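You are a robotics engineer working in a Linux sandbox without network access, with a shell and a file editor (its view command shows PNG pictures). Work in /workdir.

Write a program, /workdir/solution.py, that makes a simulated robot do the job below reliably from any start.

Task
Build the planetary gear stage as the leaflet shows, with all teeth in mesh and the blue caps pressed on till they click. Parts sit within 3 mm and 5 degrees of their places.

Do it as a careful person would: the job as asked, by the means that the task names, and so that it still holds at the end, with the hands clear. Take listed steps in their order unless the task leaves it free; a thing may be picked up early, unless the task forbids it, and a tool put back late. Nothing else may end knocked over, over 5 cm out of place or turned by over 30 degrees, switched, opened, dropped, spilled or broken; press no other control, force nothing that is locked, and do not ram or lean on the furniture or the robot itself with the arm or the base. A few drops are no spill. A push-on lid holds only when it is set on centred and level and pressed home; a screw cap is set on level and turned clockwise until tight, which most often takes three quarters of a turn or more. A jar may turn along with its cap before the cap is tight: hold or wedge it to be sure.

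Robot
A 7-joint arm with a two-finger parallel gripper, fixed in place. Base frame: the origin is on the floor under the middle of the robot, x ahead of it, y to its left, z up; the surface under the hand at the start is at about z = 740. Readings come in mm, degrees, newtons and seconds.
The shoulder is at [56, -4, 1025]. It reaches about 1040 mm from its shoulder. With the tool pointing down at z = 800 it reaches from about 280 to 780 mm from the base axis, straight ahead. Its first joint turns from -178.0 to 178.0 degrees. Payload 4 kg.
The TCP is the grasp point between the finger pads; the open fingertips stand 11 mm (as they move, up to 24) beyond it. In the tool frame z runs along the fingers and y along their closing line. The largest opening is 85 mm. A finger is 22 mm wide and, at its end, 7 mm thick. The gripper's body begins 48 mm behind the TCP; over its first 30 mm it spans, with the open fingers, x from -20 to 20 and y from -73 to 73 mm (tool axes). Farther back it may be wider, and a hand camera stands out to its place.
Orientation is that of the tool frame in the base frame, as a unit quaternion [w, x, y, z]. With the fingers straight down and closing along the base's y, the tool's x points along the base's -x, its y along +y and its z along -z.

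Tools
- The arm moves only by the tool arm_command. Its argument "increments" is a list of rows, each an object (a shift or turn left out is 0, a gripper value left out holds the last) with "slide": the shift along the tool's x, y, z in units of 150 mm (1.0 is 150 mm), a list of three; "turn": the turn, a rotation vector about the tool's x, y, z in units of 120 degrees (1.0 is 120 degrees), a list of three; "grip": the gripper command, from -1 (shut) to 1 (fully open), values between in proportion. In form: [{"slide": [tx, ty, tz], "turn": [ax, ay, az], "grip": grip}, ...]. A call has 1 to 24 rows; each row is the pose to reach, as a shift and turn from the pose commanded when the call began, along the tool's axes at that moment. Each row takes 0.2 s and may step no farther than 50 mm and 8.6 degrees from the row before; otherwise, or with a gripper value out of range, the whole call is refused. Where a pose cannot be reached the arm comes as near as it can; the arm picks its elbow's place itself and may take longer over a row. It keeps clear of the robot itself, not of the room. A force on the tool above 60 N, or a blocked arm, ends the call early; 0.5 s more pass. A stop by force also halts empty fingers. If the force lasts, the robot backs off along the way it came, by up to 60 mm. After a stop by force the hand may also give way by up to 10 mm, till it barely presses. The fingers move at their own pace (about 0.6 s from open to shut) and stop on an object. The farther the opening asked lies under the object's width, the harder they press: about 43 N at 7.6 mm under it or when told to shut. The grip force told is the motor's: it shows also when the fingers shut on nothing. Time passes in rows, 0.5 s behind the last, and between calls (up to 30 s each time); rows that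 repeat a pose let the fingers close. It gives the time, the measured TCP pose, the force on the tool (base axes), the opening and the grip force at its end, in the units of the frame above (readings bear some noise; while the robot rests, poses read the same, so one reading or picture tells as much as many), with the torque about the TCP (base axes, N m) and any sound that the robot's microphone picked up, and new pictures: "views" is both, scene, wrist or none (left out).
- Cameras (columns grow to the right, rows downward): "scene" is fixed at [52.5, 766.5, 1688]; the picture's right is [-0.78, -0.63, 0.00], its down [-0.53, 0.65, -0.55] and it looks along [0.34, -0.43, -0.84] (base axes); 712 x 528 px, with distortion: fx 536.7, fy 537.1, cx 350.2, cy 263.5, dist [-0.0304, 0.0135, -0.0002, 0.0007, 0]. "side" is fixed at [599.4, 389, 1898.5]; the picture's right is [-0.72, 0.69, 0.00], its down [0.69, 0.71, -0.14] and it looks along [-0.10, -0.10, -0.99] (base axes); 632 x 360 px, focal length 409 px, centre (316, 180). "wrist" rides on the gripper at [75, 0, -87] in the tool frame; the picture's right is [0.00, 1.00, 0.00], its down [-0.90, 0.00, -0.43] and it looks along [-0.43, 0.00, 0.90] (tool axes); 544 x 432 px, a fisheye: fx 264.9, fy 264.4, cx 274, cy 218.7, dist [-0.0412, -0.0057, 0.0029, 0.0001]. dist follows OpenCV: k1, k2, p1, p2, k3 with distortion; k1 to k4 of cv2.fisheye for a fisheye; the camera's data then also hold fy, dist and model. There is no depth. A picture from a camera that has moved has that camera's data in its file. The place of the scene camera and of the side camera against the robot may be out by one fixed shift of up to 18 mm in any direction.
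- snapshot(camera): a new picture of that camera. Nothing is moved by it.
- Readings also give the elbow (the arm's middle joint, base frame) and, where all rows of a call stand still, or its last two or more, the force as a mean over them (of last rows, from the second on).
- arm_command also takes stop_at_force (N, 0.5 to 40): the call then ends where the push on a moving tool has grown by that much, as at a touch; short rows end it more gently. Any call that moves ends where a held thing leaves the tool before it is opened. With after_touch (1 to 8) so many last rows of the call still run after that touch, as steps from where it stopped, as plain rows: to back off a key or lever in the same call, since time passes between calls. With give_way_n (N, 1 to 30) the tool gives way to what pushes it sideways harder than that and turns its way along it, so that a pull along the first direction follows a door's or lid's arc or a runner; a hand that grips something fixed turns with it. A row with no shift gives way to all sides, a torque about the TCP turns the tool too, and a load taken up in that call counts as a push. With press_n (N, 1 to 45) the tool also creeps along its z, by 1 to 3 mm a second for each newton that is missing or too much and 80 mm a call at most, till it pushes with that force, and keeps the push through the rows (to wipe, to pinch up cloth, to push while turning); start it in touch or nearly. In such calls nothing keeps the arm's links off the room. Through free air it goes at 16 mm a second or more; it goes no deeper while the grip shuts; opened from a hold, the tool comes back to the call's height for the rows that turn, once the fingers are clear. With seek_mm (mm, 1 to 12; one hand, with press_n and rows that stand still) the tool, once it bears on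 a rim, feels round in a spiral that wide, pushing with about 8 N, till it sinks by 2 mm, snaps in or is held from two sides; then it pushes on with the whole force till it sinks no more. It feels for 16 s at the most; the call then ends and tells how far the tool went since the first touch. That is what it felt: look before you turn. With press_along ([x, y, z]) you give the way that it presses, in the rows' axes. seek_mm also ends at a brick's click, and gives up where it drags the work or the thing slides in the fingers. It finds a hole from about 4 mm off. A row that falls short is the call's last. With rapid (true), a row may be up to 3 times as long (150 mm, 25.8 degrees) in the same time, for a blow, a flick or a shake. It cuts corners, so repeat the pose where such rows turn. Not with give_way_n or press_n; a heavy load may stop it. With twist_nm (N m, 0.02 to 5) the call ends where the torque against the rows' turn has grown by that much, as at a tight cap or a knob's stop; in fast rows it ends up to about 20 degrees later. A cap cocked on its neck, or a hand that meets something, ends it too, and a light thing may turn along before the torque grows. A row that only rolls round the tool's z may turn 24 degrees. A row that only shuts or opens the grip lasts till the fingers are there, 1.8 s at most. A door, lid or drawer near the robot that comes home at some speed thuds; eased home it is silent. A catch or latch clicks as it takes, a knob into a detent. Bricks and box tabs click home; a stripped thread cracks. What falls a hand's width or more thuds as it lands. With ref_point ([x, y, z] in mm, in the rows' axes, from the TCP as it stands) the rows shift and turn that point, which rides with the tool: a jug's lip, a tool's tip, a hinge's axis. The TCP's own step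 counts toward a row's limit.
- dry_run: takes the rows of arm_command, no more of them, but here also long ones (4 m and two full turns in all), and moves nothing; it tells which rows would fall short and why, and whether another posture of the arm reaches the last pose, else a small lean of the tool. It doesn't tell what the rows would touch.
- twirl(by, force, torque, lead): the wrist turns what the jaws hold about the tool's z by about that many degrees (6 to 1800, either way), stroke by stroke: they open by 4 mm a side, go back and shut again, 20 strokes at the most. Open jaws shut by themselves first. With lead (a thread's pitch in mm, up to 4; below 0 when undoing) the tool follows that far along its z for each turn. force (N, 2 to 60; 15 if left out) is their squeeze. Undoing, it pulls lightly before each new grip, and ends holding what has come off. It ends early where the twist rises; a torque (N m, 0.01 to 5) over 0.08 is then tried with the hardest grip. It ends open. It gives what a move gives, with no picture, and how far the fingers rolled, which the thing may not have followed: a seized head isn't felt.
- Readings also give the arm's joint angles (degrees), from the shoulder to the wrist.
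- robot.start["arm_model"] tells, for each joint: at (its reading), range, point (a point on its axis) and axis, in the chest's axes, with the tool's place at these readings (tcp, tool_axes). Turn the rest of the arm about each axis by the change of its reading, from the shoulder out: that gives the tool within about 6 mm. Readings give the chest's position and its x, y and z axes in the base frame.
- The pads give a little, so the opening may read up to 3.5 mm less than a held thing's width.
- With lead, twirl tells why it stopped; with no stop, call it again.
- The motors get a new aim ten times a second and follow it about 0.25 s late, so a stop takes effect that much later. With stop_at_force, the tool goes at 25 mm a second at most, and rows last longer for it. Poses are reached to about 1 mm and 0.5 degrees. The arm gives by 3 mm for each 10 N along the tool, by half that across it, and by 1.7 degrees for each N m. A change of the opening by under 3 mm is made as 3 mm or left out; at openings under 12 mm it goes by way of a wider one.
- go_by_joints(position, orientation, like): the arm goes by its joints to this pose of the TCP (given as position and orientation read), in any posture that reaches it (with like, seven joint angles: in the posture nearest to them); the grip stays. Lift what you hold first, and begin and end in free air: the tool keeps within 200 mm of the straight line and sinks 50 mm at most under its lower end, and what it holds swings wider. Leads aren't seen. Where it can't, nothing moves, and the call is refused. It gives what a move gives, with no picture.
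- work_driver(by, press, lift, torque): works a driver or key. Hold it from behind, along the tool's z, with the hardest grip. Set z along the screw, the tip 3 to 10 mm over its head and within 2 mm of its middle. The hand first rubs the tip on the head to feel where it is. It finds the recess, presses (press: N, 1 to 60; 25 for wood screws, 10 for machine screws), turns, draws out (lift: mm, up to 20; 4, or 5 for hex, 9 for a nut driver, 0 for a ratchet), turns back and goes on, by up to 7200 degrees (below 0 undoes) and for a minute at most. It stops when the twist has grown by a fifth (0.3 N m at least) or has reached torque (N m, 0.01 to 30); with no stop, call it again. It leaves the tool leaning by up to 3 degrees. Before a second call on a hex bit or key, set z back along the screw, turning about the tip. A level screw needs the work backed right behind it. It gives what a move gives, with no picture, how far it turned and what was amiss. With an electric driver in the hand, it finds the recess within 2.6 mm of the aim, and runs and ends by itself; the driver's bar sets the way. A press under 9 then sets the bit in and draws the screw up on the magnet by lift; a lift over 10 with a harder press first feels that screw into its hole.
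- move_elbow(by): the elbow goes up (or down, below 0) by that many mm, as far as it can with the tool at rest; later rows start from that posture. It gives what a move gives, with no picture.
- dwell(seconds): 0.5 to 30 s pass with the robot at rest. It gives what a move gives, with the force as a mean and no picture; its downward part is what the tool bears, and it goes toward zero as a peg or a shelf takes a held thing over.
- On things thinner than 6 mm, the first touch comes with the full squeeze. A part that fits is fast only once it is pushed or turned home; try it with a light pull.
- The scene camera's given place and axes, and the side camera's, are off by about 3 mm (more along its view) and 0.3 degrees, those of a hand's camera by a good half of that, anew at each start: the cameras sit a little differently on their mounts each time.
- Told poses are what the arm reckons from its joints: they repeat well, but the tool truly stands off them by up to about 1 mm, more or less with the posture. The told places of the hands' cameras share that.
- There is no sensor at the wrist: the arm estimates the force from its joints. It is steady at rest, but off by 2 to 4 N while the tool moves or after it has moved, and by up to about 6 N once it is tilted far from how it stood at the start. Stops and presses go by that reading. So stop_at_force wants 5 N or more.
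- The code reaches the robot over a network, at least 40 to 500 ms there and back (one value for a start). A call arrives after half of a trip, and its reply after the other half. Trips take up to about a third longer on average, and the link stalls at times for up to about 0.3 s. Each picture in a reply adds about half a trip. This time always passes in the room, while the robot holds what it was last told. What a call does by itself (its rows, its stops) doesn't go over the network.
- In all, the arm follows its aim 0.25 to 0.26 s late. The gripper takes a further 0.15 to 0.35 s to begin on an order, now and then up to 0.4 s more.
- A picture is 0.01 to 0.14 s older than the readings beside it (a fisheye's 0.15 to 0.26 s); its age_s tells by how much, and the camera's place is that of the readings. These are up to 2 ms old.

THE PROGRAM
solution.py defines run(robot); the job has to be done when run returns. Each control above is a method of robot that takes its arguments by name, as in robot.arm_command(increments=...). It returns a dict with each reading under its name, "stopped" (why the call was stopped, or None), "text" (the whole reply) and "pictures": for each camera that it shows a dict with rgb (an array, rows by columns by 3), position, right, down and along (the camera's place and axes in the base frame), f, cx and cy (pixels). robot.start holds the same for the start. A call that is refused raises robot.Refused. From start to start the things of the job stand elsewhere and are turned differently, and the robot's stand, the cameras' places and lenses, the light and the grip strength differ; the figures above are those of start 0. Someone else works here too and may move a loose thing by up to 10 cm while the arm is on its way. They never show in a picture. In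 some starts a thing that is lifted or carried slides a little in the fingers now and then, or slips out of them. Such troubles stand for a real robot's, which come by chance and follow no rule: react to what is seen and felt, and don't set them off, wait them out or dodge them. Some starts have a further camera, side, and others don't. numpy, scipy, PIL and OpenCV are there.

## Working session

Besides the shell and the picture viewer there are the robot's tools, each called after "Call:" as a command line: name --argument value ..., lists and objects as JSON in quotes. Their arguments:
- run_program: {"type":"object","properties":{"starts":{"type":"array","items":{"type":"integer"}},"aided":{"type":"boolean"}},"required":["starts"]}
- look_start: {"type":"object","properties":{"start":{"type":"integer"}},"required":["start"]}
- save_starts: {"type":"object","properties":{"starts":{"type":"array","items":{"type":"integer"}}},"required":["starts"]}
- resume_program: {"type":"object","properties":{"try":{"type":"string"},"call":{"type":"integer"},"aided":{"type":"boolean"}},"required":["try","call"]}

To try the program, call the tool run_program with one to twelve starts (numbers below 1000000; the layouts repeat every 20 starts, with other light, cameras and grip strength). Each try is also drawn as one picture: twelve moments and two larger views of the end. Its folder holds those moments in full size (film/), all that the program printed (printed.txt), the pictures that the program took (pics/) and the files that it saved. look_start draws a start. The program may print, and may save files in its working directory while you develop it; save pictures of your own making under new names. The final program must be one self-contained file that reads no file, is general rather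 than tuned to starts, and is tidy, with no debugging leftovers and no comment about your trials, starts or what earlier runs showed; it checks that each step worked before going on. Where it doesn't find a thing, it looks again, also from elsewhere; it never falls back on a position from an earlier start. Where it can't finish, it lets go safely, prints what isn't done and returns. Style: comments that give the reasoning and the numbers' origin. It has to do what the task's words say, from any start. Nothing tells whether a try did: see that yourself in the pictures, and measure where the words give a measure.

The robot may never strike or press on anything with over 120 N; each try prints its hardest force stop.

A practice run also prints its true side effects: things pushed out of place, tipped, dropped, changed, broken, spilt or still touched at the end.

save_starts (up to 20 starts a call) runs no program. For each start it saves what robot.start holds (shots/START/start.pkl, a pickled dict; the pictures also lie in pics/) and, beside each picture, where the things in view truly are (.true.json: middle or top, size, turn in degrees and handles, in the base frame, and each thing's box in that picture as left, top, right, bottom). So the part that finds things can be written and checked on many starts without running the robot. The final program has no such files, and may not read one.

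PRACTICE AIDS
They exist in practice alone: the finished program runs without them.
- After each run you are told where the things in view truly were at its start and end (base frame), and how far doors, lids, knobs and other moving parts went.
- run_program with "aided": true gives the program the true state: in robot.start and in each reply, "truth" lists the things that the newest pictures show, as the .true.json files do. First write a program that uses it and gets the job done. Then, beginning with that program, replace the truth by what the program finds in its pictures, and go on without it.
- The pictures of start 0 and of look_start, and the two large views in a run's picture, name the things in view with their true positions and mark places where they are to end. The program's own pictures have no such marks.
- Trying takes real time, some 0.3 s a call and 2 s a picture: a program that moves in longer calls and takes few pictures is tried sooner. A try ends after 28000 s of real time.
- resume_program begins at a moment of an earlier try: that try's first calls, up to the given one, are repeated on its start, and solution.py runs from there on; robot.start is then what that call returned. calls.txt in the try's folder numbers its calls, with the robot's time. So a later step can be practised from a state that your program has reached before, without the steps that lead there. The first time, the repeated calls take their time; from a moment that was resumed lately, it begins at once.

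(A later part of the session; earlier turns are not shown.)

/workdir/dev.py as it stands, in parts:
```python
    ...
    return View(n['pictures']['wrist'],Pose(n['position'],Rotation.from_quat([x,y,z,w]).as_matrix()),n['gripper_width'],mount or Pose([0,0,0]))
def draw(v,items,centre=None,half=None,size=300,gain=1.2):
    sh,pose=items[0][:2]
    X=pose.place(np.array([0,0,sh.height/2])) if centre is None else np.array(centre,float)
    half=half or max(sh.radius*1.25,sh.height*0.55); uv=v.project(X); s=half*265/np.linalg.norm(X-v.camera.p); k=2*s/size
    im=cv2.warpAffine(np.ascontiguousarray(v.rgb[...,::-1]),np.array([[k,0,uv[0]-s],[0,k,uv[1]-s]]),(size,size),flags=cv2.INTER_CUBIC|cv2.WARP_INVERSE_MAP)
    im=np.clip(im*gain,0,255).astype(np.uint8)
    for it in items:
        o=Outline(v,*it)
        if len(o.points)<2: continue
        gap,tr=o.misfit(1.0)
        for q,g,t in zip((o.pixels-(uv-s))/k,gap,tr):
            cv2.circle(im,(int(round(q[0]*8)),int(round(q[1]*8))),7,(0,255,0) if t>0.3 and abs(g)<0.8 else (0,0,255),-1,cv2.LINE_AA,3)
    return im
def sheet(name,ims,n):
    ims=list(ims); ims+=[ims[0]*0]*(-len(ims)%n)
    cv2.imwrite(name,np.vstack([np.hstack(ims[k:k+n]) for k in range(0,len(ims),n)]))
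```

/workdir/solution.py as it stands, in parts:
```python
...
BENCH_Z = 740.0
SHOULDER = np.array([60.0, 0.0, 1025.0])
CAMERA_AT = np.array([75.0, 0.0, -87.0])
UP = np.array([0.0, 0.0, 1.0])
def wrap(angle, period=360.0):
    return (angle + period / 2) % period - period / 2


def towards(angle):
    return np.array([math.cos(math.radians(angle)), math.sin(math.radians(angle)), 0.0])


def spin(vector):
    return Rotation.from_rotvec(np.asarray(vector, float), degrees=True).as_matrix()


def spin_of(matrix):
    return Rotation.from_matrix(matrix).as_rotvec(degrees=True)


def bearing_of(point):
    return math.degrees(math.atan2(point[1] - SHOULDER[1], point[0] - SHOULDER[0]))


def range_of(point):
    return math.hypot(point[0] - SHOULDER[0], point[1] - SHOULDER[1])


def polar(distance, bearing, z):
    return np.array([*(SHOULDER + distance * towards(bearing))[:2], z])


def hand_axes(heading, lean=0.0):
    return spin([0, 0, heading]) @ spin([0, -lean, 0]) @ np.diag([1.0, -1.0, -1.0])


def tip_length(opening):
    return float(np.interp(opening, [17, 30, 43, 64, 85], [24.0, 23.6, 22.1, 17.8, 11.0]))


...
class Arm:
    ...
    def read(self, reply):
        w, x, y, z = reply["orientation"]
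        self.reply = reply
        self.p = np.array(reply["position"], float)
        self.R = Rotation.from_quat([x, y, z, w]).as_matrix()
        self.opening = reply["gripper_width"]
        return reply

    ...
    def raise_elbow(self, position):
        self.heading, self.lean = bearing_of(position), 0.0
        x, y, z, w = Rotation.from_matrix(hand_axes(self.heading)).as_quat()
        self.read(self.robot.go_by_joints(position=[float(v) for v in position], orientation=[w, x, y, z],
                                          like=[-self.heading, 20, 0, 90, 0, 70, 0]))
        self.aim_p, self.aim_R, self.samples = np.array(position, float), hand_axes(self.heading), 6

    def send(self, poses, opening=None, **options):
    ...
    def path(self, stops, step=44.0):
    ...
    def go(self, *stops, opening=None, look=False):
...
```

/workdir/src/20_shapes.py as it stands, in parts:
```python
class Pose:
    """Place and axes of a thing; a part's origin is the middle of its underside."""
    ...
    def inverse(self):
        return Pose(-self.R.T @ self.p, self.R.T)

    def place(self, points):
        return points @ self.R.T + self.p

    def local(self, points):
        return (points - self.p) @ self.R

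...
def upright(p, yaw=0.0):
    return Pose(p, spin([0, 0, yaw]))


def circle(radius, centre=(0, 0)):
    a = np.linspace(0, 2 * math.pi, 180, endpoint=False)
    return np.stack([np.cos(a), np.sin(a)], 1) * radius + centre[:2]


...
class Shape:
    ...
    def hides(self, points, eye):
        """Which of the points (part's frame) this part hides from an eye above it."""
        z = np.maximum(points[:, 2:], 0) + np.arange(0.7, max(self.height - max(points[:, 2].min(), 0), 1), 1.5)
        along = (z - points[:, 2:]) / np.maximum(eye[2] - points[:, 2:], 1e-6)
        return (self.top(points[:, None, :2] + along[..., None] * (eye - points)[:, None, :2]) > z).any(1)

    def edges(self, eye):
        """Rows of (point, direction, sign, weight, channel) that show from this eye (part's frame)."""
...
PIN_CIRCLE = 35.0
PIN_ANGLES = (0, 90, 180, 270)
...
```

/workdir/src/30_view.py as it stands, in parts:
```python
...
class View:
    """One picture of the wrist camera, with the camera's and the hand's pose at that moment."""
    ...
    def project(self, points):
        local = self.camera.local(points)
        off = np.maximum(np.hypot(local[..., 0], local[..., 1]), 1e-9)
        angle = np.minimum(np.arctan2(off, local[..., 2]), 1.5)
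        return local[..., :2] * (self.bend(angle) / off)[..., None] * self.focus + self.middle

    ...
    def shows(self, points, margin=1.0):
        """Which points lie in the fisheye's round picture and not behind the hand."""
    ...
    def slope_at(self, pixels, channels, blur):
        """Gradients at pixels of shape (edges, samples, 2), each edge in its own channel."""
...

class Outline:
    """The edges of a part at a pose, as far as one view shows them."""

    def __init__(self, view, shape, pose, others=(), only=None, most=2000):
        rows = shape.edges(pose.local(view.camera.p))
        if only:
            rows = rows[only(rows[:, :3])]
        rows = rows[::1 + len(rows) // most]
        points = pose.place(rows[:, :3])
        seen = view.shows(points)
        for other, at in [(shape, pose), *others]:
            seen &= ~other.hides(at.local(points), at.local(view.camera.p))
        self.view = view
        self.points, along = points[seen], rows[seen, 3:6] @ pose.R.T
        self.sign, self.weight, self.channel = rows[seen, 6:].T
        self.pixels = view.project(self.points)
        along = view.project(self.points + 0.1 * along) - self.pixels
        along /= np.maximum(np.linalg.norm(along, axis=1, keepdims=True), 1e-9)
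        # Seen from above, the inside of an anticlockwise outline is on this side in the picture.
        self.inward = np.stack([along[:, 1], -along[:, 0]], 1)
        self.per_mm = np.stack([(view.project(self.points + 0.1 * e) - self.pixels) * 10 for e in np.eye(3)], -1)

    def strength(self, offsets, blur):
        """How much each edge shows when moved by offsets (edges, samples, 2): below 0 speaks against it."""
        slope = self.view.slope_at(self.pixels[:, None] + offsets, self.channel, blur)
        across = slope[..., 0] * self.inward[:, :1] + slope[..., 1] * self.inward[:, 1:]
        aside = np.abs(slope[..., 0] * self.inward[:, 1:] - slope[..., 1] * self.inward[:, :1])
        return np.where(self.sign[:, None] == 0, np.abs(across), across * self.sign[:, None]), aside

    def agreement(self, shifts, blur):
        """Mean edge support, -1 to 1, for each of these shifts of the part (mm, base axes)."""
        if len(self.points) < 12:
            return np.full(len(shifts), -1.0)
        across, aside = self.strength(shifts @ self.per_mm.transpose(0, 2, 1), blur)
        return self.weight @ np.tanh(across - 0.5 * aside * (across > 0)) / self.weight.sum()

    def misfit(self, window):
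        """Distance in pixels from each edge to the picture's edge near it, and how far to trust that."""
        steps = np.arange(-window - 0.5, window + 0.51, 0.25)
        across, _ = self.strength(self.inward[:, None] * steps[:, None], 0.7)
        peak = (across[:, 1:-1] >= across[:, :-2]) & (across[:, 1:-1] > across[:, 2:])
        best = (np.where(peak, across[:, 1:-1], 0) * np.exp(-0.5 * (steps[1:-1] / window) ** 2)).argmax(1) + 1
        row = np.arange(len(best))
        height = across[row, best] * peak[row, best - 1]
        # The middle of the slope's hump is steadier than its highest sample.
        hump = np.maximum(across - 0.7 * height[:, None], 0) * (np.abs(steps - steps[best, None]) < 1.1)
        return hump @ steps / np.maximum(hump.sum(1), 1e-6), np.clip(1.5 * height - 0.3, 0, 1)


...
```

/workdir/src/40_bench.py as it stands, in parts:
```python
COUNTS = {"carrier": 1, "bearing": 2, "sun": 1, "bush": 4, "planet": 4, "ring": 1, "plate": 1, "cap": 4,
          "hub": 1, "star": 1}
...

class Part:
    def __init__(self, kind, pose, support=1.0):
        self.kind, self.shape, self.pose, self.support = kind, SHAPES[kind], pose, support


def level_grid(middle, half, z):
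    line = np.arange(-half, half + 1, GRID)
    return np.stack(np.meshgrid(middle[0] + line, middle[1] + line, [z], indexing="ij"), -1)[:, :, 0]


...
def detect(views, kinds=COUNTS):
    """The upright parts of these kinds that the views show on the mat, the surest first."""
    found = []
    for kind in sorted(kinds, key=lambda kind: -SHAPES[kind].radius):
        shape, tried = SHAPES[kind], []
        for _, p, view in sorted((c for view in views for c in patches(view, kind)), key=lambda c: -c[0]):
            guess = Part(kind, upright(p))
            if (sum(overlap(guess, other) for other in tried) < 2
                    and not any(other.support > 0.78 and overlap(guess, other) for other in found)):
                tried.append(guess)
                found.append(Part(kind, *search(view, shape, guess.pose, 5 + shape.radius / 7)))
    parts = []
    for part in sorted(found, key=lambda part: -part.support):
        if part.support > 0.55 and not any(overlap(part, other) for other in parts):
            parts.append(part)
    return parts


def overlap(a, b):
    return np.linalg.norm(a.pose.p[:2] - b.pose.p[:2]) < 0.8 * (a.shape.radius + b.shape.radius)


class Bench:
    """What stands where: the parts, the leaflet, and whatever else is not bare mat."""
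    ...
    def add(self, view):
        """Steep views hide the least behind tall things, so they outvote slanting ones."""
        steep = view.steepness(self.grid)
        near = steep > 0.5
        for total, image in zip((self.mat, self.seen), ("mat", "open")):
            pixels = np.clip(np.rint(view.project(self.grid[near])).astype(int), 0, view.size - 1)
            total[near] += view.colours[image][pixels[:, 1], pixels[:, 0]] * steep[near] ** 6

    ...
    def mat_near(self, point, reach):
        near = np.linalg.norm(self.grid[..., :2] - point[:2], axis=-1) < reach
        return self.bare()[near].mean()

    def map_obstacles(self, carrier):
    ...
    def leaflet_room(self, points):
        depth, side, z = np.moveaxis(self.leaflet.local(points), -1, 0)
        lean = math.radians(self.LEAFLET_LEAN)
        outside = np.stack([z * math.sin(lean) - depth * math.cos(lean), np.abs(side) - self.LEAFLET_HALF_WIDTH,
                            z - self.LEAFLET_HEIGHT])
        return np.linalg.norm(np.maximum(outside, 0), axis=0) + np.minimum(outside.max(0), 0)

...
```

View /workdir/v/a.png

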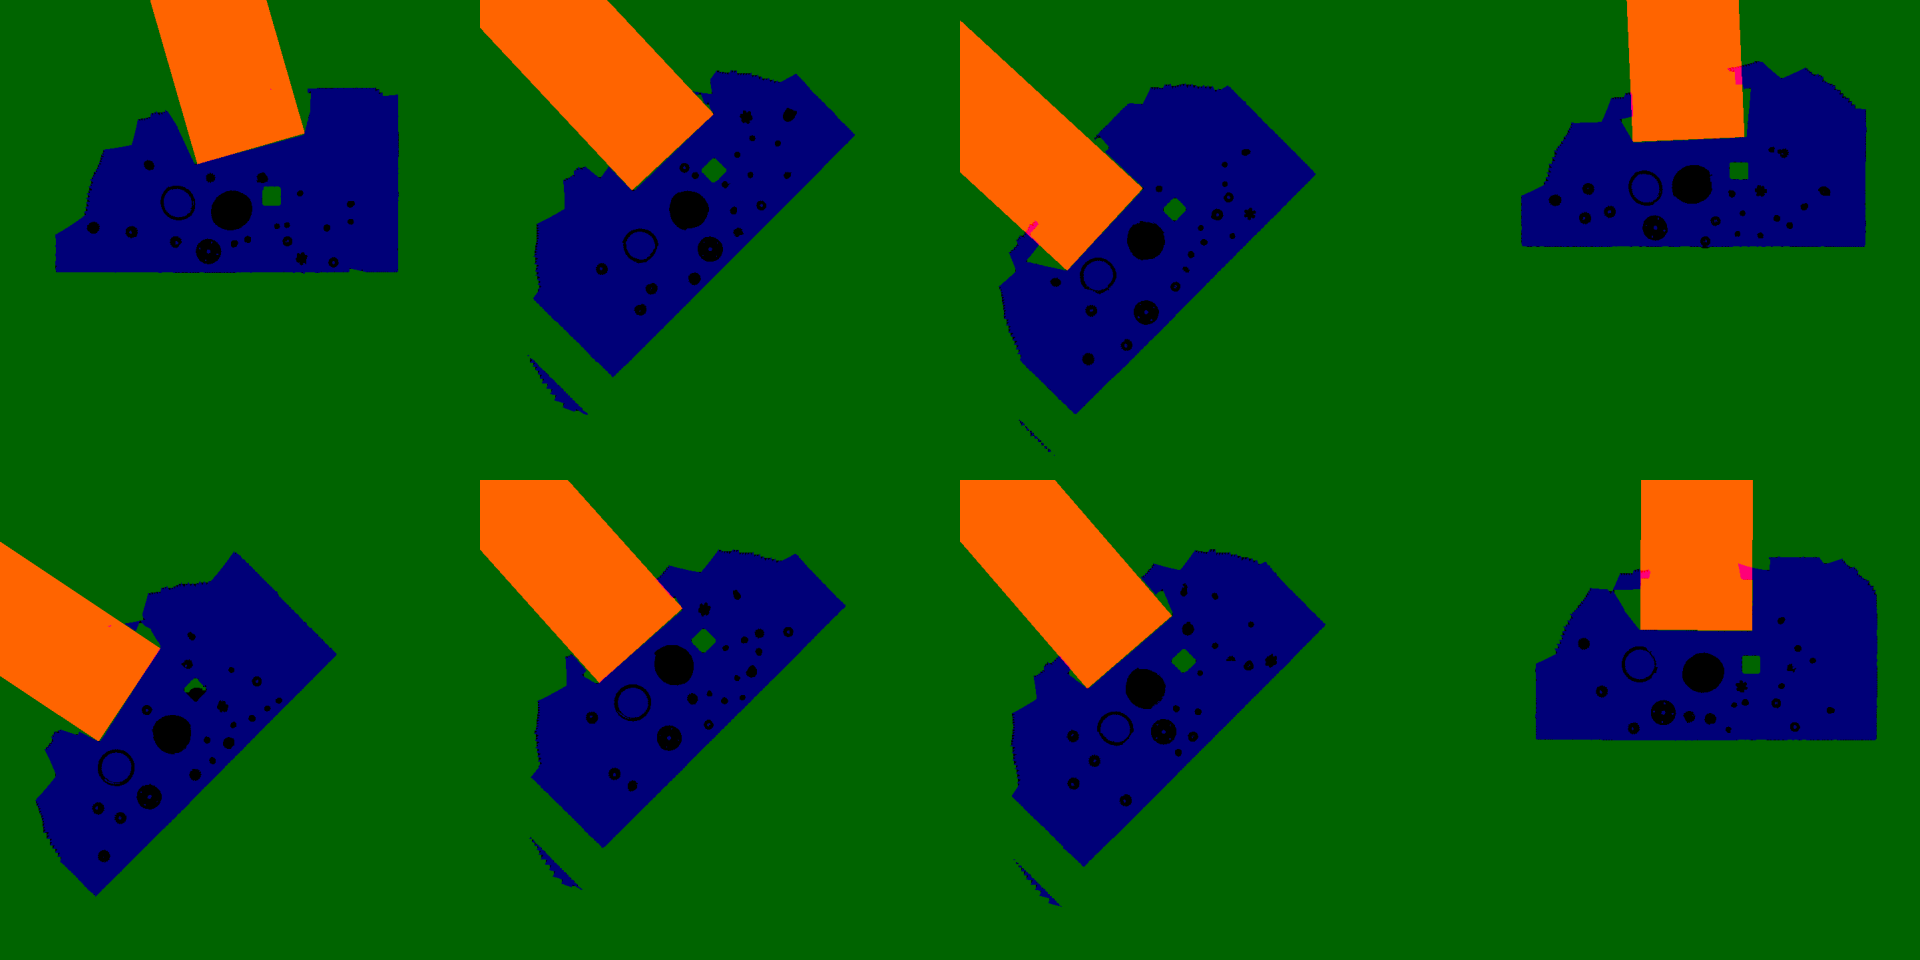

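```bash
cd /workdir && python - <<'E'
s=open('src/30_view.py').read()
a=s.index("class Outline:")
s=s[:a]+'''class Outline:
    """The edges of a part at its pose, as far as one view shows them past the hand and other parts."""

    def __init__(self, view, part, others=(), most=2000):
        rows = part.shape.edges(part.pose.local(view.camera.p))
        rows = rows[::1 + len(rows) // most]
        points = part.pose.place(rows[:, :3])
        seen = view.shows(points)
        for other in {part, *others}:
            seen &= ~other.shape.hides(other.pose.local(points), other.pose.local(view.camera.p))
        self.view = view
        self.points, along = points[seen], rows[seen, 3:6] @ part.pose.R.T
        self.sign, self.weight, self.channel = rows[seen, 6:].T
        self.pixels = view.project(self.points)
        along = view.project(self.points + 0.1 * along) - self.pixels
        along /= np.maximum(np.linalg.norm(along, axis=1, keepdims=True), 1e-9)
        # Seen from above, the inside of an anticlockwise outline is on this side in the picture.
        self.inward = np.stack([along[:, 1], -along[:, 0]], 1)
        self.per_mm = np.stack([(view.project(self.points + 0.1 * e) - self.pixels) * 10 for e in np.eye(3)], -1)

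    def strength(self, offsets, blur):
        """How much each edge shows when moved by offsets (edges, samples, 2): below 0 speaks against it."""
        slope = self.view.slope_at(self.pixels[:, None] + offsets, self.channel, blur)
        across = slope[..., 0] * self.inward[:, :1] + slope[..., 1] * self.inward[:, 1:]
        aside = np.abs(slope[..., 0] * self.inward[:, 1:] - slope[..., 1] * self.inward[:, :1])
        return np.where(self.sign[:, None] == 0, np.abs(across), across * self.sign[:, None]), aside

    def agreement(self, shifts, blur):
        """Mean edge support, -1 to 1, for each of these shifts of the part (mm, base axes)."""
        if len(self.points) < 12:
            return np.full(len(shifts), -1.0)
        across, aside = self.strength(shifts @ self.per_mm.transpose(0, 2, 1), blur)
        return self.weight @ np.tanh(across - 0.5 * aside * (across > 0)) / self.weight.sum()

    def misfit(self, window):
        """Distance in pixels from each edge to the picture's edge near it, and how far to trust that."""
        steps = np.arange(-window - 0.5, window + 0.51, 0.25)
        across, _ = self.strength(self.inward[:, None] * steps[:, None], 0.7)
        peak = (across[:, 1:-1] >= across[:, :-2]) & (across[:, 1:-1] > across[:, 2:])
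        best = (np.where(peak, across[:, 1:-1], 0) * np.exp(-0.5 * (steps[1:-1] / window) ** 2)).argmax(1) + 1
        row = np.arange(len(best))
        height = across[row, best] * peak[row, best - 1]
        # The middle of the slope's hump is steadier than its highest sample.
        hump = np.maximum(across - 0.7 * height[:, None], 0) * (np.abs(steps - steps[best, None]) < 1.1)
        return hump @ steps / np.maximum(hump.sum(1), 1e-6), np.clip(1.5 * height - 0.3, 0, 1)

    def rates(self, frame):
        """Pixels by which each edge moves inward per mm along, and per degree about, the frame's axes."""
        shift = np.einsum("ni,nij->nj", self.inward, self.per_mm)
        return np.hstack([shift @ frame.R, np.radians(np.cross(self.points - frame.p, shift)) @ frame.R])


def search(view, part, reach, turn=180.0, others=()):
    """The part at its best-supported pose within reach mm and turn degrees of where it is."""
    shape, pose = part.shape, part.pose
    others = [other for other in others if other is not part]
    pixel = np.linalg.norm(pose.p - view.camera.p) / view.focus[0]
    turn = min(turn, shape.period / 2)
    count = math.ceil(math.radians(turn) * min(shape.radius, 40) / max(pixel, 0.7))
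    # First the place, at a few turns only; then every turn, close to that place.
    coarse = max(pixel, reach / 8)
    for step, steps, turns in ((coarse, math.ceil(reach / coarse), min(count, 5)), (0.6 * coarse, 1, count)):
        line = np.arange(-steps, steps + 1) * step
        shifts = np.array([(x, y, 0.0) for x in line for y in line])
        tried = []
        for angle in np.linspace(-turn, turn, 2 * turns + 1):
            turned = Pose(pose.p, pose.R @ spin([0, 0, angle]))
            support = Outline(view, Part(part.kind, turned), others, most=200).agreement(shifts, 0.7)
            tried.append(Part(part.kind, Pose(pose.p + shifts[support.argmax()], turned.R), float(support.max())))
        best = max(tried, key=lambda entry: entry.support)
        pose = Pose(best.pose.p, pose.R)
    return best


def refine(views, parts, doubt, others=(), mount_doubt=(0,) * 6):
    """Moves the parts as one body to the least-squares fit of their edges; gives the share explained.

    doubt: how far they may be out in x, y, z (mm) and about x, y, z (degrees); 0 holds that fixed.
    mount_doubt: the same for the camera on its mount, in the camera's axes; the views are corrected.
    """
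    doubt = np.maximum(np.array([*doubt, *mount_doubt], float), 1e-4)
    moved = np.zeros(12)
    for window in (2.5, 2.0, 1.5, 1.25, 1.0, 1.0):
        normal, pull = np.diag(doubt ** -2), -moved * doubt ** -2
        hits = total = 0.0
        pivot = Pose(parts[0].pose.p)
        for view in views:
            for part in parts:
                outline = Outline(view, part, [*parts, *others])
                if len(outline.points) < 12:
                    continue
                gap, trust = outline.misfit(window)
                rows = np.hstack([outline.rates(pivot), -outline.rates(view.camera)])
                # Neighbouring samples share their errors, so each counts as good to a pixel only.
                weight = outline.weight * trust / (1 + (2.5 * gap / window) ** 2)
                normal += rows.T @ (rows * weight[:, None])
                pull += rows.T @ (gap * weight)
                hits += outline.weight @ ((trust > 0.3) & (np.abs(gap) < 0.8))
                total += outline.weight.sum()
        change = np.linalg.solve(normal, pull)
        moved += change
        for part in parts:
            part.pose = pivot @ Pose(change[:3], spin(change[3:6])) @ pivot.inverse() @ part.pose
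        for view in views:
            view.camera = view.camera @ Pose(change[6:9], spin(change[9:]))
    return hits / max(total, 1e-6)
'''
open('src/30_view.py','w').write(s)
s=open('src/40_bench.py').read()
part=s[s.index("class Part:"):s.index("def level_grid")]
s=s.replace(part,"")
s=s.replace("found.append(Part(kind, *search(view, shape, guess.pose, 5 + shape.radius / 7)))","found.append(search(view, guess, 5 + shape.radius / 7))")
open('src/40_bench.py','w').write(s)
s=open('src/20_shapes.py').read()
s+="\n\n"+part.rstrip()+"\n"
s=s.replace("""        z = np.maximum(points[:, 2:], 0) + np.arange(0.7, max(self.height - max(points[:, 2].min(), 0), 1), 1.5)
""","""        low = np.maximum(points[:, 2:], 0)
        z = low + np.arange(0.7, max(self.height - low.min(initial=self.height), 1), 1.5)
""")
open('src/20_shapes.py','w').write(s)
s=open('dev.py').read()
a=s.index("def draw(");b=s.index("def sheet")
s=s[:a]+'''def draw(v,parts,others=(),centre=None,half=None,size=300,gain=1.2,dots=True):
    sh,pose=parts[0].shape,parts[0].pose
    X=pose.place(np.array([0,0,sh.height/2])) if centre is None else np.array(centre,float)
    half=half or max(sh.radius*1.25,sh.height*0.55); uv=v.project(X); s=half*265/np.linalg.norm(X-v.camera.p); k=2*s/size
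    im=cv2.warpAffine(np.ascontiguousarray(v.rgb[...,::-1]),np.array([[k,0,uv[0]-s],[0,k,uv[1]-s]]),(size,size),flags=cv2.INTER_CUBIC|cv2.WARP_INVERSE_MAP)
    im=np.clip(im*gain,0,255).astype(np.uint8)
    for it in parts if dots else []:
        o=Outline(v,it,[*parts,*others])
        if len(o.points)<2: continue
        gap,tr=o.misfit(1.0)
        for q,g,t in zip((o.pixels-(uv-s))/k,gap,tr):
            cv2.circle(im,(int(round(q[0]*8)),int(round(q[1]*8))),7,(0,255,0) if t>0.3 and abs(g)<0.8 else (0,0,255),-1,cv2.LINE_AA,3)
    return im
'''+s[b:]
open('dev.py','w').write(s)
E
cat > src/50_job.py <<'E'


class Grip:
    def __init__(self, width, tips, aside=0.0, turn=None, spare=5.0):
        self.width, self.tips, self.aside, self.turn, self.spare = width, tips, aside, turn, spare


GRIPS = {"bearing": Grip(35, 6.5), "sun": Grip(15, 52), "bush": Grip(16, 14), "planet": Grip(26, 15.5),
         "ring": Grip(13.2, 4, aside=59.4), "plate": Grip(44, 7, turn=(45, 90)), "cap": Grip(18, 3.5),
         "hub": Grip(40, 6), "star": Grip(40, 4, turn=(90, 60))}
RELAY_GRIPS = {**GRIPS, "bearing": Grip(35, 1.5), "planet": Grip(44, 2), "bush": Grip(16, 8), "cap": Grip(18, 1.5),
               "star": Grip(40, 1.5, turn=(90, 60))}
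TRAVEL_Z = BENCH_Z + 118


class Trouble(Exception):
    pass


def hand_points(opening):
    half, tip = opening / 2, tip_length(opening)
    slabs = [((-11, 11), (half, half + 9), tip), ((-20, 20), (half, half + 28), tip - 36),
             ((-20, 20), (0, min(half + 40, 73)), -48), ((55, 100), (0, 25), -70), ((-75, -40), (0, 40), -75),
             ((-75, 100), (0, 45), -120)]
    spread = lambda low, high: np.linspace(low, high, 2 + int((high - low) / 10))
    return np.array([(x, side * y, z) for xs, ys, z in slabs for x in spread(*xs) for y in spread(*ys)
                     for side in (1, -1)])


def reachable(p, heading, lean):
    wrist = p - 309.5 * hand_axes(heading, lean)[:, 2]
    return np.linalg.norm(wrist - SHOULDER) < 724 and abs(wrap(heading - bearing_of(p))) <= 160


def grasp_point(pose, grip, heading, lean, side=1):
    R = hand_axes(heading, lean)
    tips = pose.p + UP * (grip.tips + 11 * abs(math.sin(math.radians(lean)))) + side * grip.aside * R[:, 1]
    return tips - tip_length(grip.width) * R[:, 2]


def raised(p, z):
    return np.array([p[0], p[1], z])


class Builder:
    def __init__(self, robot):
        self.arm, self.bench = Arm(robot), Bench()
        self.mount = Pose([0, 0, 0])
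        self.stack, self.held, self.in_hand, self.grip = [], None, None, None

    def view(self):
        arm = self.arm
        return View(arm.reply["pictures"]["wrist"], Pose(arm.p, arm.R), arm.opening, self.mount)

    def survey(self):
        arm, bench = self.arm, self.bench
        arm.raise_elbow(polar(420, bearing_of(arm.p), 1000))
        stations = [(polar(distance, bearing, 955), bearing, lean)
                    for distance, lean in ((430, 8), (620, 14)) for bearing in range(-60, 121, 26)]
        views, stop = [], min(stations, key=lambda s: np.linalg.norm(s[0] - arm.p))
        while stop:
            stations = [s for s in stations if s is not stop]
            arm.go(stop, look=True)
            views.append(self.view())
            bench.add(views[-1])
            over_mat = [s for s in stations if bench.mat_near(polar(range_of(s[0]) + 60, s[1], 0), 100) > 0.25]
            stop = min(over_mat, key=lambda s: np.linalg.norm(s[0] - arm.p), default=None)
        parts = detect(views)
        log("survey", len(views), " ".join(f"{p.kind}:{p.support:.2f}" for p in parts))
        bench.parts = [part for kind, count in COUNTS.items() for part in [p for p in parts if p.kind == kind][:count]]
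        self.carrier = next(part for part in bench.parts if part.kind == "carrier")
        self.stack = [self.carrier]
        bench.map_obstacles(self.carrier)

    def calibrate(self):
        views, p = [], self.carrier.pose.p
        bearing = bearing_of(p)
        for z, turn in ((935, 0), (935, 130), (845, 130), (845, 0), (845, -130), (935, -130)):
            self.travel(raised(p, z), bearing + turn, 0, look=True)
            views.append(self.view())
            keep(views[-1], "calib", self.stack)
        self.carrier.pose = search(views[0], self.carrier, 6).pose
        for _ in range(2):
            share = refine(views, self.stack, (5, 5, 1, 0, 0, 5), mount_doubt=(3, 3, 3, 0.4, 0.4, 0.4))
        self.mount = views[0].told.inverse() @ views[0].camera
        log("calib", share, self.mount.p, spin_of(self.mount.R), views[0].tool.local(views[0].camera.p),
            views[0].tool.R.T @ views[0].camera.R[:, 2], self.carrier.pose.p, self.carrier.pose.yaw)

    def body_points(self):
        points = hand_points(self.arm.opening)
        if self.held:
            rim = np.column_stack([circle(self.held.shape.radius)[::15], np.zeros(12)])
            points = np.vstack([points, self.in_hand.place(rim)])
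        return points

    def travel(self, p, heading, lean, opening=None, look=False):
        """To a pose above everything on the bench; round the front of the leaflet where it is in the way."""
        arm, leaflet, points = self.arm, self.bench.leaflet, self.body_points()
        goal = (p, bearing_of(p) + wrap(heading - bearing_of(p)), lean)
        routes = [[goal]] + [[(arm.aim_p - back * leaflet.R[:, 0], arm.heading, arm.lean),
                              (p - back * leaflet.R[:, 0], *goal[1:]), goal] for back in (50, 100, 160)]
        room = lambda route: min(20, *(self.bench.leaflet_room(points @ R.T + q).min() for q, R in arm.path(route)))
        reply = arm.go(*max(routes, key=room), opening=opening, look=look)
        if reply["stopped"] or np.linalg.norm(arm.p - p) > 3:
            log("TRAVEL", p, arm.p, reply["text"])

    def travel_height(self, R):
        return TRAVEL_Z - (self.body_points() @ R[2]).min()

    def rise(self, opening=None):
        arm = self.arm
        arm.go((raised(arm.aim_p, max(arm.aim_p[2], self.travel_height(arm.aim_R))), arm.heading, arm.lean), opening=opening)

    def lower(self, p, heading, lean, force, step=5.0, look=False):
        """Slowly along a straight line, stopping at a touch; tells whether there was one."""
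        arm = self.arm
        arm.heading, arm.lean = heading, lean
        count = min(20, max(1, math.ceil(np.linalg.norm(p - arm.aim_p) / step)))
        poses = [(arm.aim_p + (p - arm.aim_p) * i / count, hand_axes(heading, lean)) for i in range(1, count + 1)]
        reply = arm.send(poses + poses[-1:] * (2 if look else 0), stop_at_force=force, **({"views": "wrist"} if look else {}))
        log("  lower", arm.p - p, np.array(reply["force"]), reply["stopped"], sound(reply))
        return reply["stopped"] is not None

    def fingers(self, opening):
        reply = self.arm.send([(self.arm.aim_p, self.arm.aim_R)], opening)
        log("  fingers", opening, reply["gripper_width"], reply["gripper_force"], np.array(reply["force"]), sound(reply))

    def grasps(self, part, grip, leans):
        """The ways to take a part that the arm reaches, as (room round the hand, heading, lean, side)."""
        points, bearing = hand_points(grip.width + 2 * grip.spare), bearing_of(part.pose.p)
        headings = bearing + np.arange(-150, 151, 10)
        if grip.turn:
            headings = part.pose.yaw + grip.turn[0] + np.arange(0, 360, grip.turn[1])
        options = []
        for lean in leans:
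            for heading in headings:
                for side in (1, -1) if grip.aside else (1,):
                    p, R = grasp_point(part.pose, grip, heading, lean, side), hand_axes(heading, lean)
                    if reachable(p, heading, lean) and reachable(p + UP * (TRAVEL_Z - BENCH_Z), heading, lean):
                        room = self.bench.room(points @ R.T + p, apart_from=part)
                        cost = -min(room, 12) + abs(wrap(heading - bearing)) / 60 + abs(lean) / 5
                        options.append((cost, room, bearing + wrap(heading - bearing), lean, side))
        return sorted(options)

    def spot(self, part, view, reach, turn):
        found = search(view, part, reach, turn)
        share = refine([view], [found], (3, 3, 0, 0, 0, 5))
        log("  see", part.kind, found.pose.p - part.pose.p, f"{wrap(found.pose.yaw - part.pose.yaw):.1f} {found.support:.2f} {share:.2f}")
        keep(view, "pick", [found])
        if found.support < 0.55:
            known = [p for p in self.bench.parts if p is not part]
            new = [p for p in detect([view], [part.kind]) if not any(overlap(p, other) for other in known)]
            if not new:
                raise Trouble(f"lost a {part.kind}")
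            part.pose = new[0].pose
            log("  MOVED", part.pose.p)
            return False
        part.pose = found.pose
        return True

    def take(self, part, grip, leans):
        arm = self.arm
        for _ in range(4):
            options = self.grasps(part, grip, leans)
            if not options:
                return False
            _, room, heading, lean, side = options[0]
            log("take", part.kind, f"range {range_of(part.pose.p):.0f} room {room:.1f} heading {heading - bearing_of(part.pose.p):.0f} lean {lean}")
            grasp = lambda: grasp_point(part.pose, grip, heading, lean, side)
            self.rise()
            self.travel(raised(grasp(), self.travel_height(hand_axes(heading, lean))), heading, lean,
                        opening=grip.width + 2 * grip.spare, look=True)
            yaw = part.pose.yaw
            if not self.spot(part, self.view(), 5, 180):
                continue
            heading += wrap(part.pose.yaw - yaw, grip.turn[1]) if grip.turn else 0
            arm.go((grasp() + UP * (part.shape.height - grip.tips + 8), heading, lean), look=True)
            if not self.spot(part, self.view(), 2.5, 4):
                continue
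            if self.lower(grasp(), heading, lean, 8):
                continue
            self.fingers(0)
            if abs(arm.opening + 1.5 - grip.width) > 3.5:
                self.fingers(grip.width + 2 * grip.spare)
                continue
            self.held, self.grip = part, grip
            self.in_hand = Pose(arm.p, arm.R).inverse() @ part.pose
            log("  in hand", self.in_hand.p)
            self.in_hand.p[1] = -side * grip.aside
            self.bench.parts.remove(part)
            self.rise()
            return True
        raise Trouble(f"could not take a {part.kind}")

    def let_go(self, spare):
        arm, part = self.arm, self.held
        part.pose = upright(Pose(arm.p, arm.R).place(self.in_hand.p), (Pose(arm.p, arm.R) @ self.in_hand).yaw)
        self.fingers(self.grip.width + 2 * spare)
        self.held = None
        self.bench.parts.append(part)

    def carry_point(self, p, heading, lean):
        return p - hand_axes(heading, lean) @ self.in_hand.p

    def set_down(self):
        arm, part = self.arm, self.held
        turn, lean = arm.heading - bearing_of(arm.p), arm.lean
        points, best = self.body_points(), None
        for distance in range(420, 641, 20):
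            for bearing in bearing_of(arm.p) + np.arange(-40, 41, 2.5):
                spot = polar(distance, bearing, BENCH_Z)
                room = self.bench.room(spot[None]) - part.shape.radius
                if room > 15:
                    p = self.carry_point(spot, bearing + turn, lean)
                    room = min(room, 20 + self.bench.room(points @ hand_axes(bearing + turn, lean).T + p))
                    cost = -min(room, 45) + np.linalg.norm(p - arm.p) / 40
                    if best is None or cost < best[0]:
                        best = (cost, p, bearing + turn)
        _, p, heading = best
        log("set down", p, best[0])
        self.travel(raised(p, self.travel_height(hand_axes(heading, lean))), heading, lean)
        arm.go((p + UP * 12, arm.heading, lean), look=True)
        self.see_held(self.view())
        self.lower(p - UP * 3, arm.heading, lean, 6, step=2.5)
        self.let_go(5)
        part.pose.p[2] = BENCH_Z
        self.rise()

    def see_held(self, view):
        part, tool = self.held, view.tool
        part.pose = tool @ self.in_hand
        keep(view, "held", [part], self.stack)
        found = search(view, part, 2.5, 6)
        share = refine([view], [found], (2, 2, 0, 0, 0, 4))
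        seen = tool.inverse() @ found.pose
        log("  held", seen.p - self.in_hand.p, f"{wrap(found.pose.yaw - part.pose.yaw):.1f} {found.support:.2f} {share:.2f}")
        part.pose = found.pose
        if found.support > 0.5:
            self.in_hand.R = seen.R
        return seen

    def see_stack(self, view):
        before = self.carrier.pose
        share = refine([view], self.stack, (2, 2, 0, 0, 0, 2), others=[self.held] if self.held else [])
        log("  stack", self.carrier.pose.p - before.p, f"{wrap(self.carrier.pose.yaw - before.yaw):.2f} {share:.2f}")

    def fitted(self, kind):
        return [part for part in self.stack if part.kind == kind]

    def pin_angle(self, pin):
        return self.carrier.pose.yaw + PIN_ANGLES[pin]

    def seat(self, kind, pin, height):
        """Where a part belongs now; for a gear also the turn at which its teeth fall into the gaps."""
        p, yaw = self.carrier.pose.p + UP * height, self.carrier.pose.yaw
        if pin is not None:
            p = p + PIN_CIRCLE * towards(self.pin_angle(pin))
        if kind == "planet":
            angle = self.pin_angle(pin)
            yaw = angle + 180 + 180 / 16 - wrap(self.fitted("sun")[0].pose.yaw - angle, 30) * 12 / 16
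        elif kind == "ring":
            angles = [self.pin_angle(k) + wrap(planet.pose.yaw - self.pin_angle(k), 22.5) * 16 / 44
                      for k, planet in enumerate(self.fitted("planet"))]
            log("  ring phases", wrap(np.array(angles) - angles[0], 360 / 44))
            yaw = angles[0] + np.mean(wrap(np.array(angles) - angles[0], 360 / 44))
        elif kind == "star":
            yaw = self.fitted("hub")[0].pose.yaw + 30
        return upright(p, yaw)

    def approaches(self, kind, pin, height, side=1):
        """Headings and leans in which the hand can bring a part to its seat, the best first."""
        seat, grip = self.seat(kind, pin, height), GRIPS[kind]
        if pin is not None:
            headings = self.pin_angle(pin) + np.array([0, 10, -10, 20, -20])
        elif kind == "star":
            headings = seat.yaw + 90 + np.arange(0, 360, 60)
        else:
            headings = self.carrier.pose.yaw + 45 + np.arange(0, 360, 90)
        options = []
        for lean in (0, 2, 4, 6):
            for k, heading in enumerate(headings):
                p = grasp_point(seat, grip, heading, lean, side)
                if reachable(p, heading, lean) and reachable(raised(p, p[2] - seat.p[2] + TRAVEL_Z), heading, lean):
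                    turn = wrap(heading - bearing_of(p))
                    options.append((lean + (k if pin is not None else abs(turn) / 90), bearing_of(p) + turn, lean))
        return [option[1:] for option in sorted(options)]

    def inspect(self):
        p, arm = self.carrier.pose.p, self.arm
        heading = bearing_of(p) + np.clip(wrap(arm.heading - bearing_of(p)), -70, 70)
        self.rise()
        self.travel(raised(p - CAMERA_AT[0] * towards(heading), self.travel_height(hand_axes(0))), heading, 0, look=True)
        view = self.view()
        new = self.stack.pop()
        before = self.carrier.pose
        share = refine([view], self.stack, (2, 2, 0, 0, 0, 2), others=[new])
        log("  stack", self.carrier.pose.p - before.p, f"{wrap(self.carrier.pose.yaw - before.yaw):.2f} {share:.2f}")
        new.pose = self.carrier.pose @ before.inverse() @ new.pose
        self.stack.append(new)
        for part in self.stack[1:]:
            if part is new or (part.kind in ("sun", "planet") and not self.fitted("plate")):
                found = search(view, part, 2 if part is new else 0.1, 180, self.stack)
                share = refine([view], [found], (1, 1, 0, 0, 0, 4), [p for p in self.stack if p is not part])
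                log("  inspect", part.kind, found.pose.p - part.pose.p, f"{wrap(found.pose.yaw - part.pose.yaw):.1f} {found.support:.2f} {share:.2f}")
                part.pose = upright(part.pose.p, found.pose.yaw)
        keep(view, "inspect", self.stack)

    def fit(self, kind, pin, height, entry):
        arm, grip = self.arm, GRIPS[kind]
        log("==", kind, pin, arm.reply["clock"])
        part = min((p for p in self.bench.parts if p.kind == kind and p not in self.stack),
                   key=lambda p: np.linalg.norm(p.pose.p - self.carrier.pose.p))
        lean = self.approaches(kind, pin, height)[0][1]
        while not self.take(part, grip, [lean]):
            if not self.take(part, RELAY_GRIPS[kind], range(4, 41, 3)):
                raise Trouble(f"a {kind} is out of reach")
            self.set_down()
        side = -1 if self.in_hand.p[1] > 20 else 1
        heading = next(h for h, l in self.approaches(kind, pin, height, side) if l == lean)

        def aim():
            seat, turned = self.seat(kind, pin, height), heading
            if kind in ("planet", "ring", "plate", "star"):
                turned += wrap(seat.yaw - (Pose(seat.p, hand_axes(heading, lean)) @ self.in_hand).yaw, part.shape.period)
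            return self.carry_point(seat.p, turned, lean), turned

        p, turned = aim()
        self.travel(raised(p, self.travel_height(hand_axes(turned, lean))), turned, lean)
        arm.go((p + UP * (entry - height + 6), turned, lean), look=True)
        view = self.view()
        seen = self.see_held(view)
        self.see_stack(view)
        p, turned = aim()
        log("  joints", arm.reply["joint angles"])
        for attempt in range(3):
            self.lower(p - UP * 3, turned, lean, 10, step=3)
            if arm.p[2] - p[2] < 2.5:
                break
            reply = arm.send([(arm.aim_p, arm.aim_R)] * 6, press_n=25 if kind == "cap" else 14, seek_mm=3, views="wrist")
            log("  SEEK", arm.p - p, reply["text"])
            keep(self.view(), "seek", [part], self.stack)
            if arm.p[2] - p[2] < 2.5:
                break
        reply = arm.send([(arm.aim_p, arm.aim_R)] * 5, press_n=20, views="wrist")
        log("  press", arm.p - p, np.array(reply["force"]), sound(reply))
        part.pose = self.seat(kind, pin, height)
        keep(self.view(), "seated", [part], self.stack)
        self.let_go(3)
        part.pose = upright(self.seat(kind, pin, height).p, part.pose.yaw)
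        self.stack.append(part)
        self.inspect()


STEPS = [("bearing", None, 13, 18), ("sun", None, 13, 24), *[("bush", k, 18, 66) for k in range(4)],
         *[("planet", k, 24, 66) for k in range(4)], ("ring", None, 24, 40), ("plate", None, 49, 88),
         *[("cap", k, 54, 66) for k in range(4)], ("bearing", None, 61, 88), ("hub", None, 72, 88),
         ("star", None, 90, 101)]


def build(robot):
    builder = Builder(robot)
    builder.survey()
    builder.calibrate()
    for step in STEPS[:LIMIT]:
        builder.fit(*step)
E
cat > src/90_dev.py <<'E'


import pickle, re, traceback
np.set_printoptions(precision=2, suppress=True, linewidth=200)
KEPT = []
LIMIT = 2
def log(*a):
    print(*[round(x, 2) if isinstance(x, float) else x for x in a], flush=True)
def sound(reply):
    return [f"{k}={v}" for k, v in reply.items() if "sound" in k or "hear" in k] or re.findall(r"[^\n]*(?:click|thud|sound|crack)[^\n]*", reply["text"]) or ""
def keep(view, tag, parts, others=()):
    f = lambda L: [(p.kind, p.pose.p.copy(), p.pose.R.copy()) for p in L]
    KEPT.append(dict(tag=tag, png=cv2.imencode(".png", view.rgb.astype(np.uint8))[1], told=(view.told.p, view.told.R), camera=(view.camera.p, view.camera.R),
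                     tool=(view.tool.p, view.tool.R), opening=view.opening, focus=view.focus, middle=view.middle, lens=view.lens, parts=f(parts), others=f(others)))
def run(robot):
    try:
        build(robot)
    except Exception:
        print(traceback.format_exc())
    pickle.dump(KEPT, open("kept.pkl", "wb"))
E
cat >> dev.py <<'E'
def load(run):
    out=[]
    for k in pickle.load(open(glob.glob(f'/workdir/runs/{run}*/kept.pkl')[0],'rb')):
        p,R=k['told']; told=Pose(p,R)
        pic=dict(rgb=cv2.imdecode(k['png'],1),position=p,right=R[:,0],down=R[:,1],along=R[:,2],f=k['focus'][0],fy=k['focus'][1],cx=k['middle'][0],cy=k['middle'][1],dist=k['lens'])
        v=View(pic,Pose(*k['tool']),k['opening'],told.inverse()@Pose(*k['camera']))
        v.tag=k['tag']; v.parts=[Part(a,Pose(b,c)) for a,b,c in k['parts']]; v.others=[Part(a,Pose(b,c)) for a,b,c in k['others']]; v.extra=k.get('extra')
        out.append(v)
    return out
E
sed -i 's/^LIMIT = 2/LIMIT = 7/' src/90_dev.py; cat src/*.py > solution.py; python -c "import solution"
```

```text
(no output)
```

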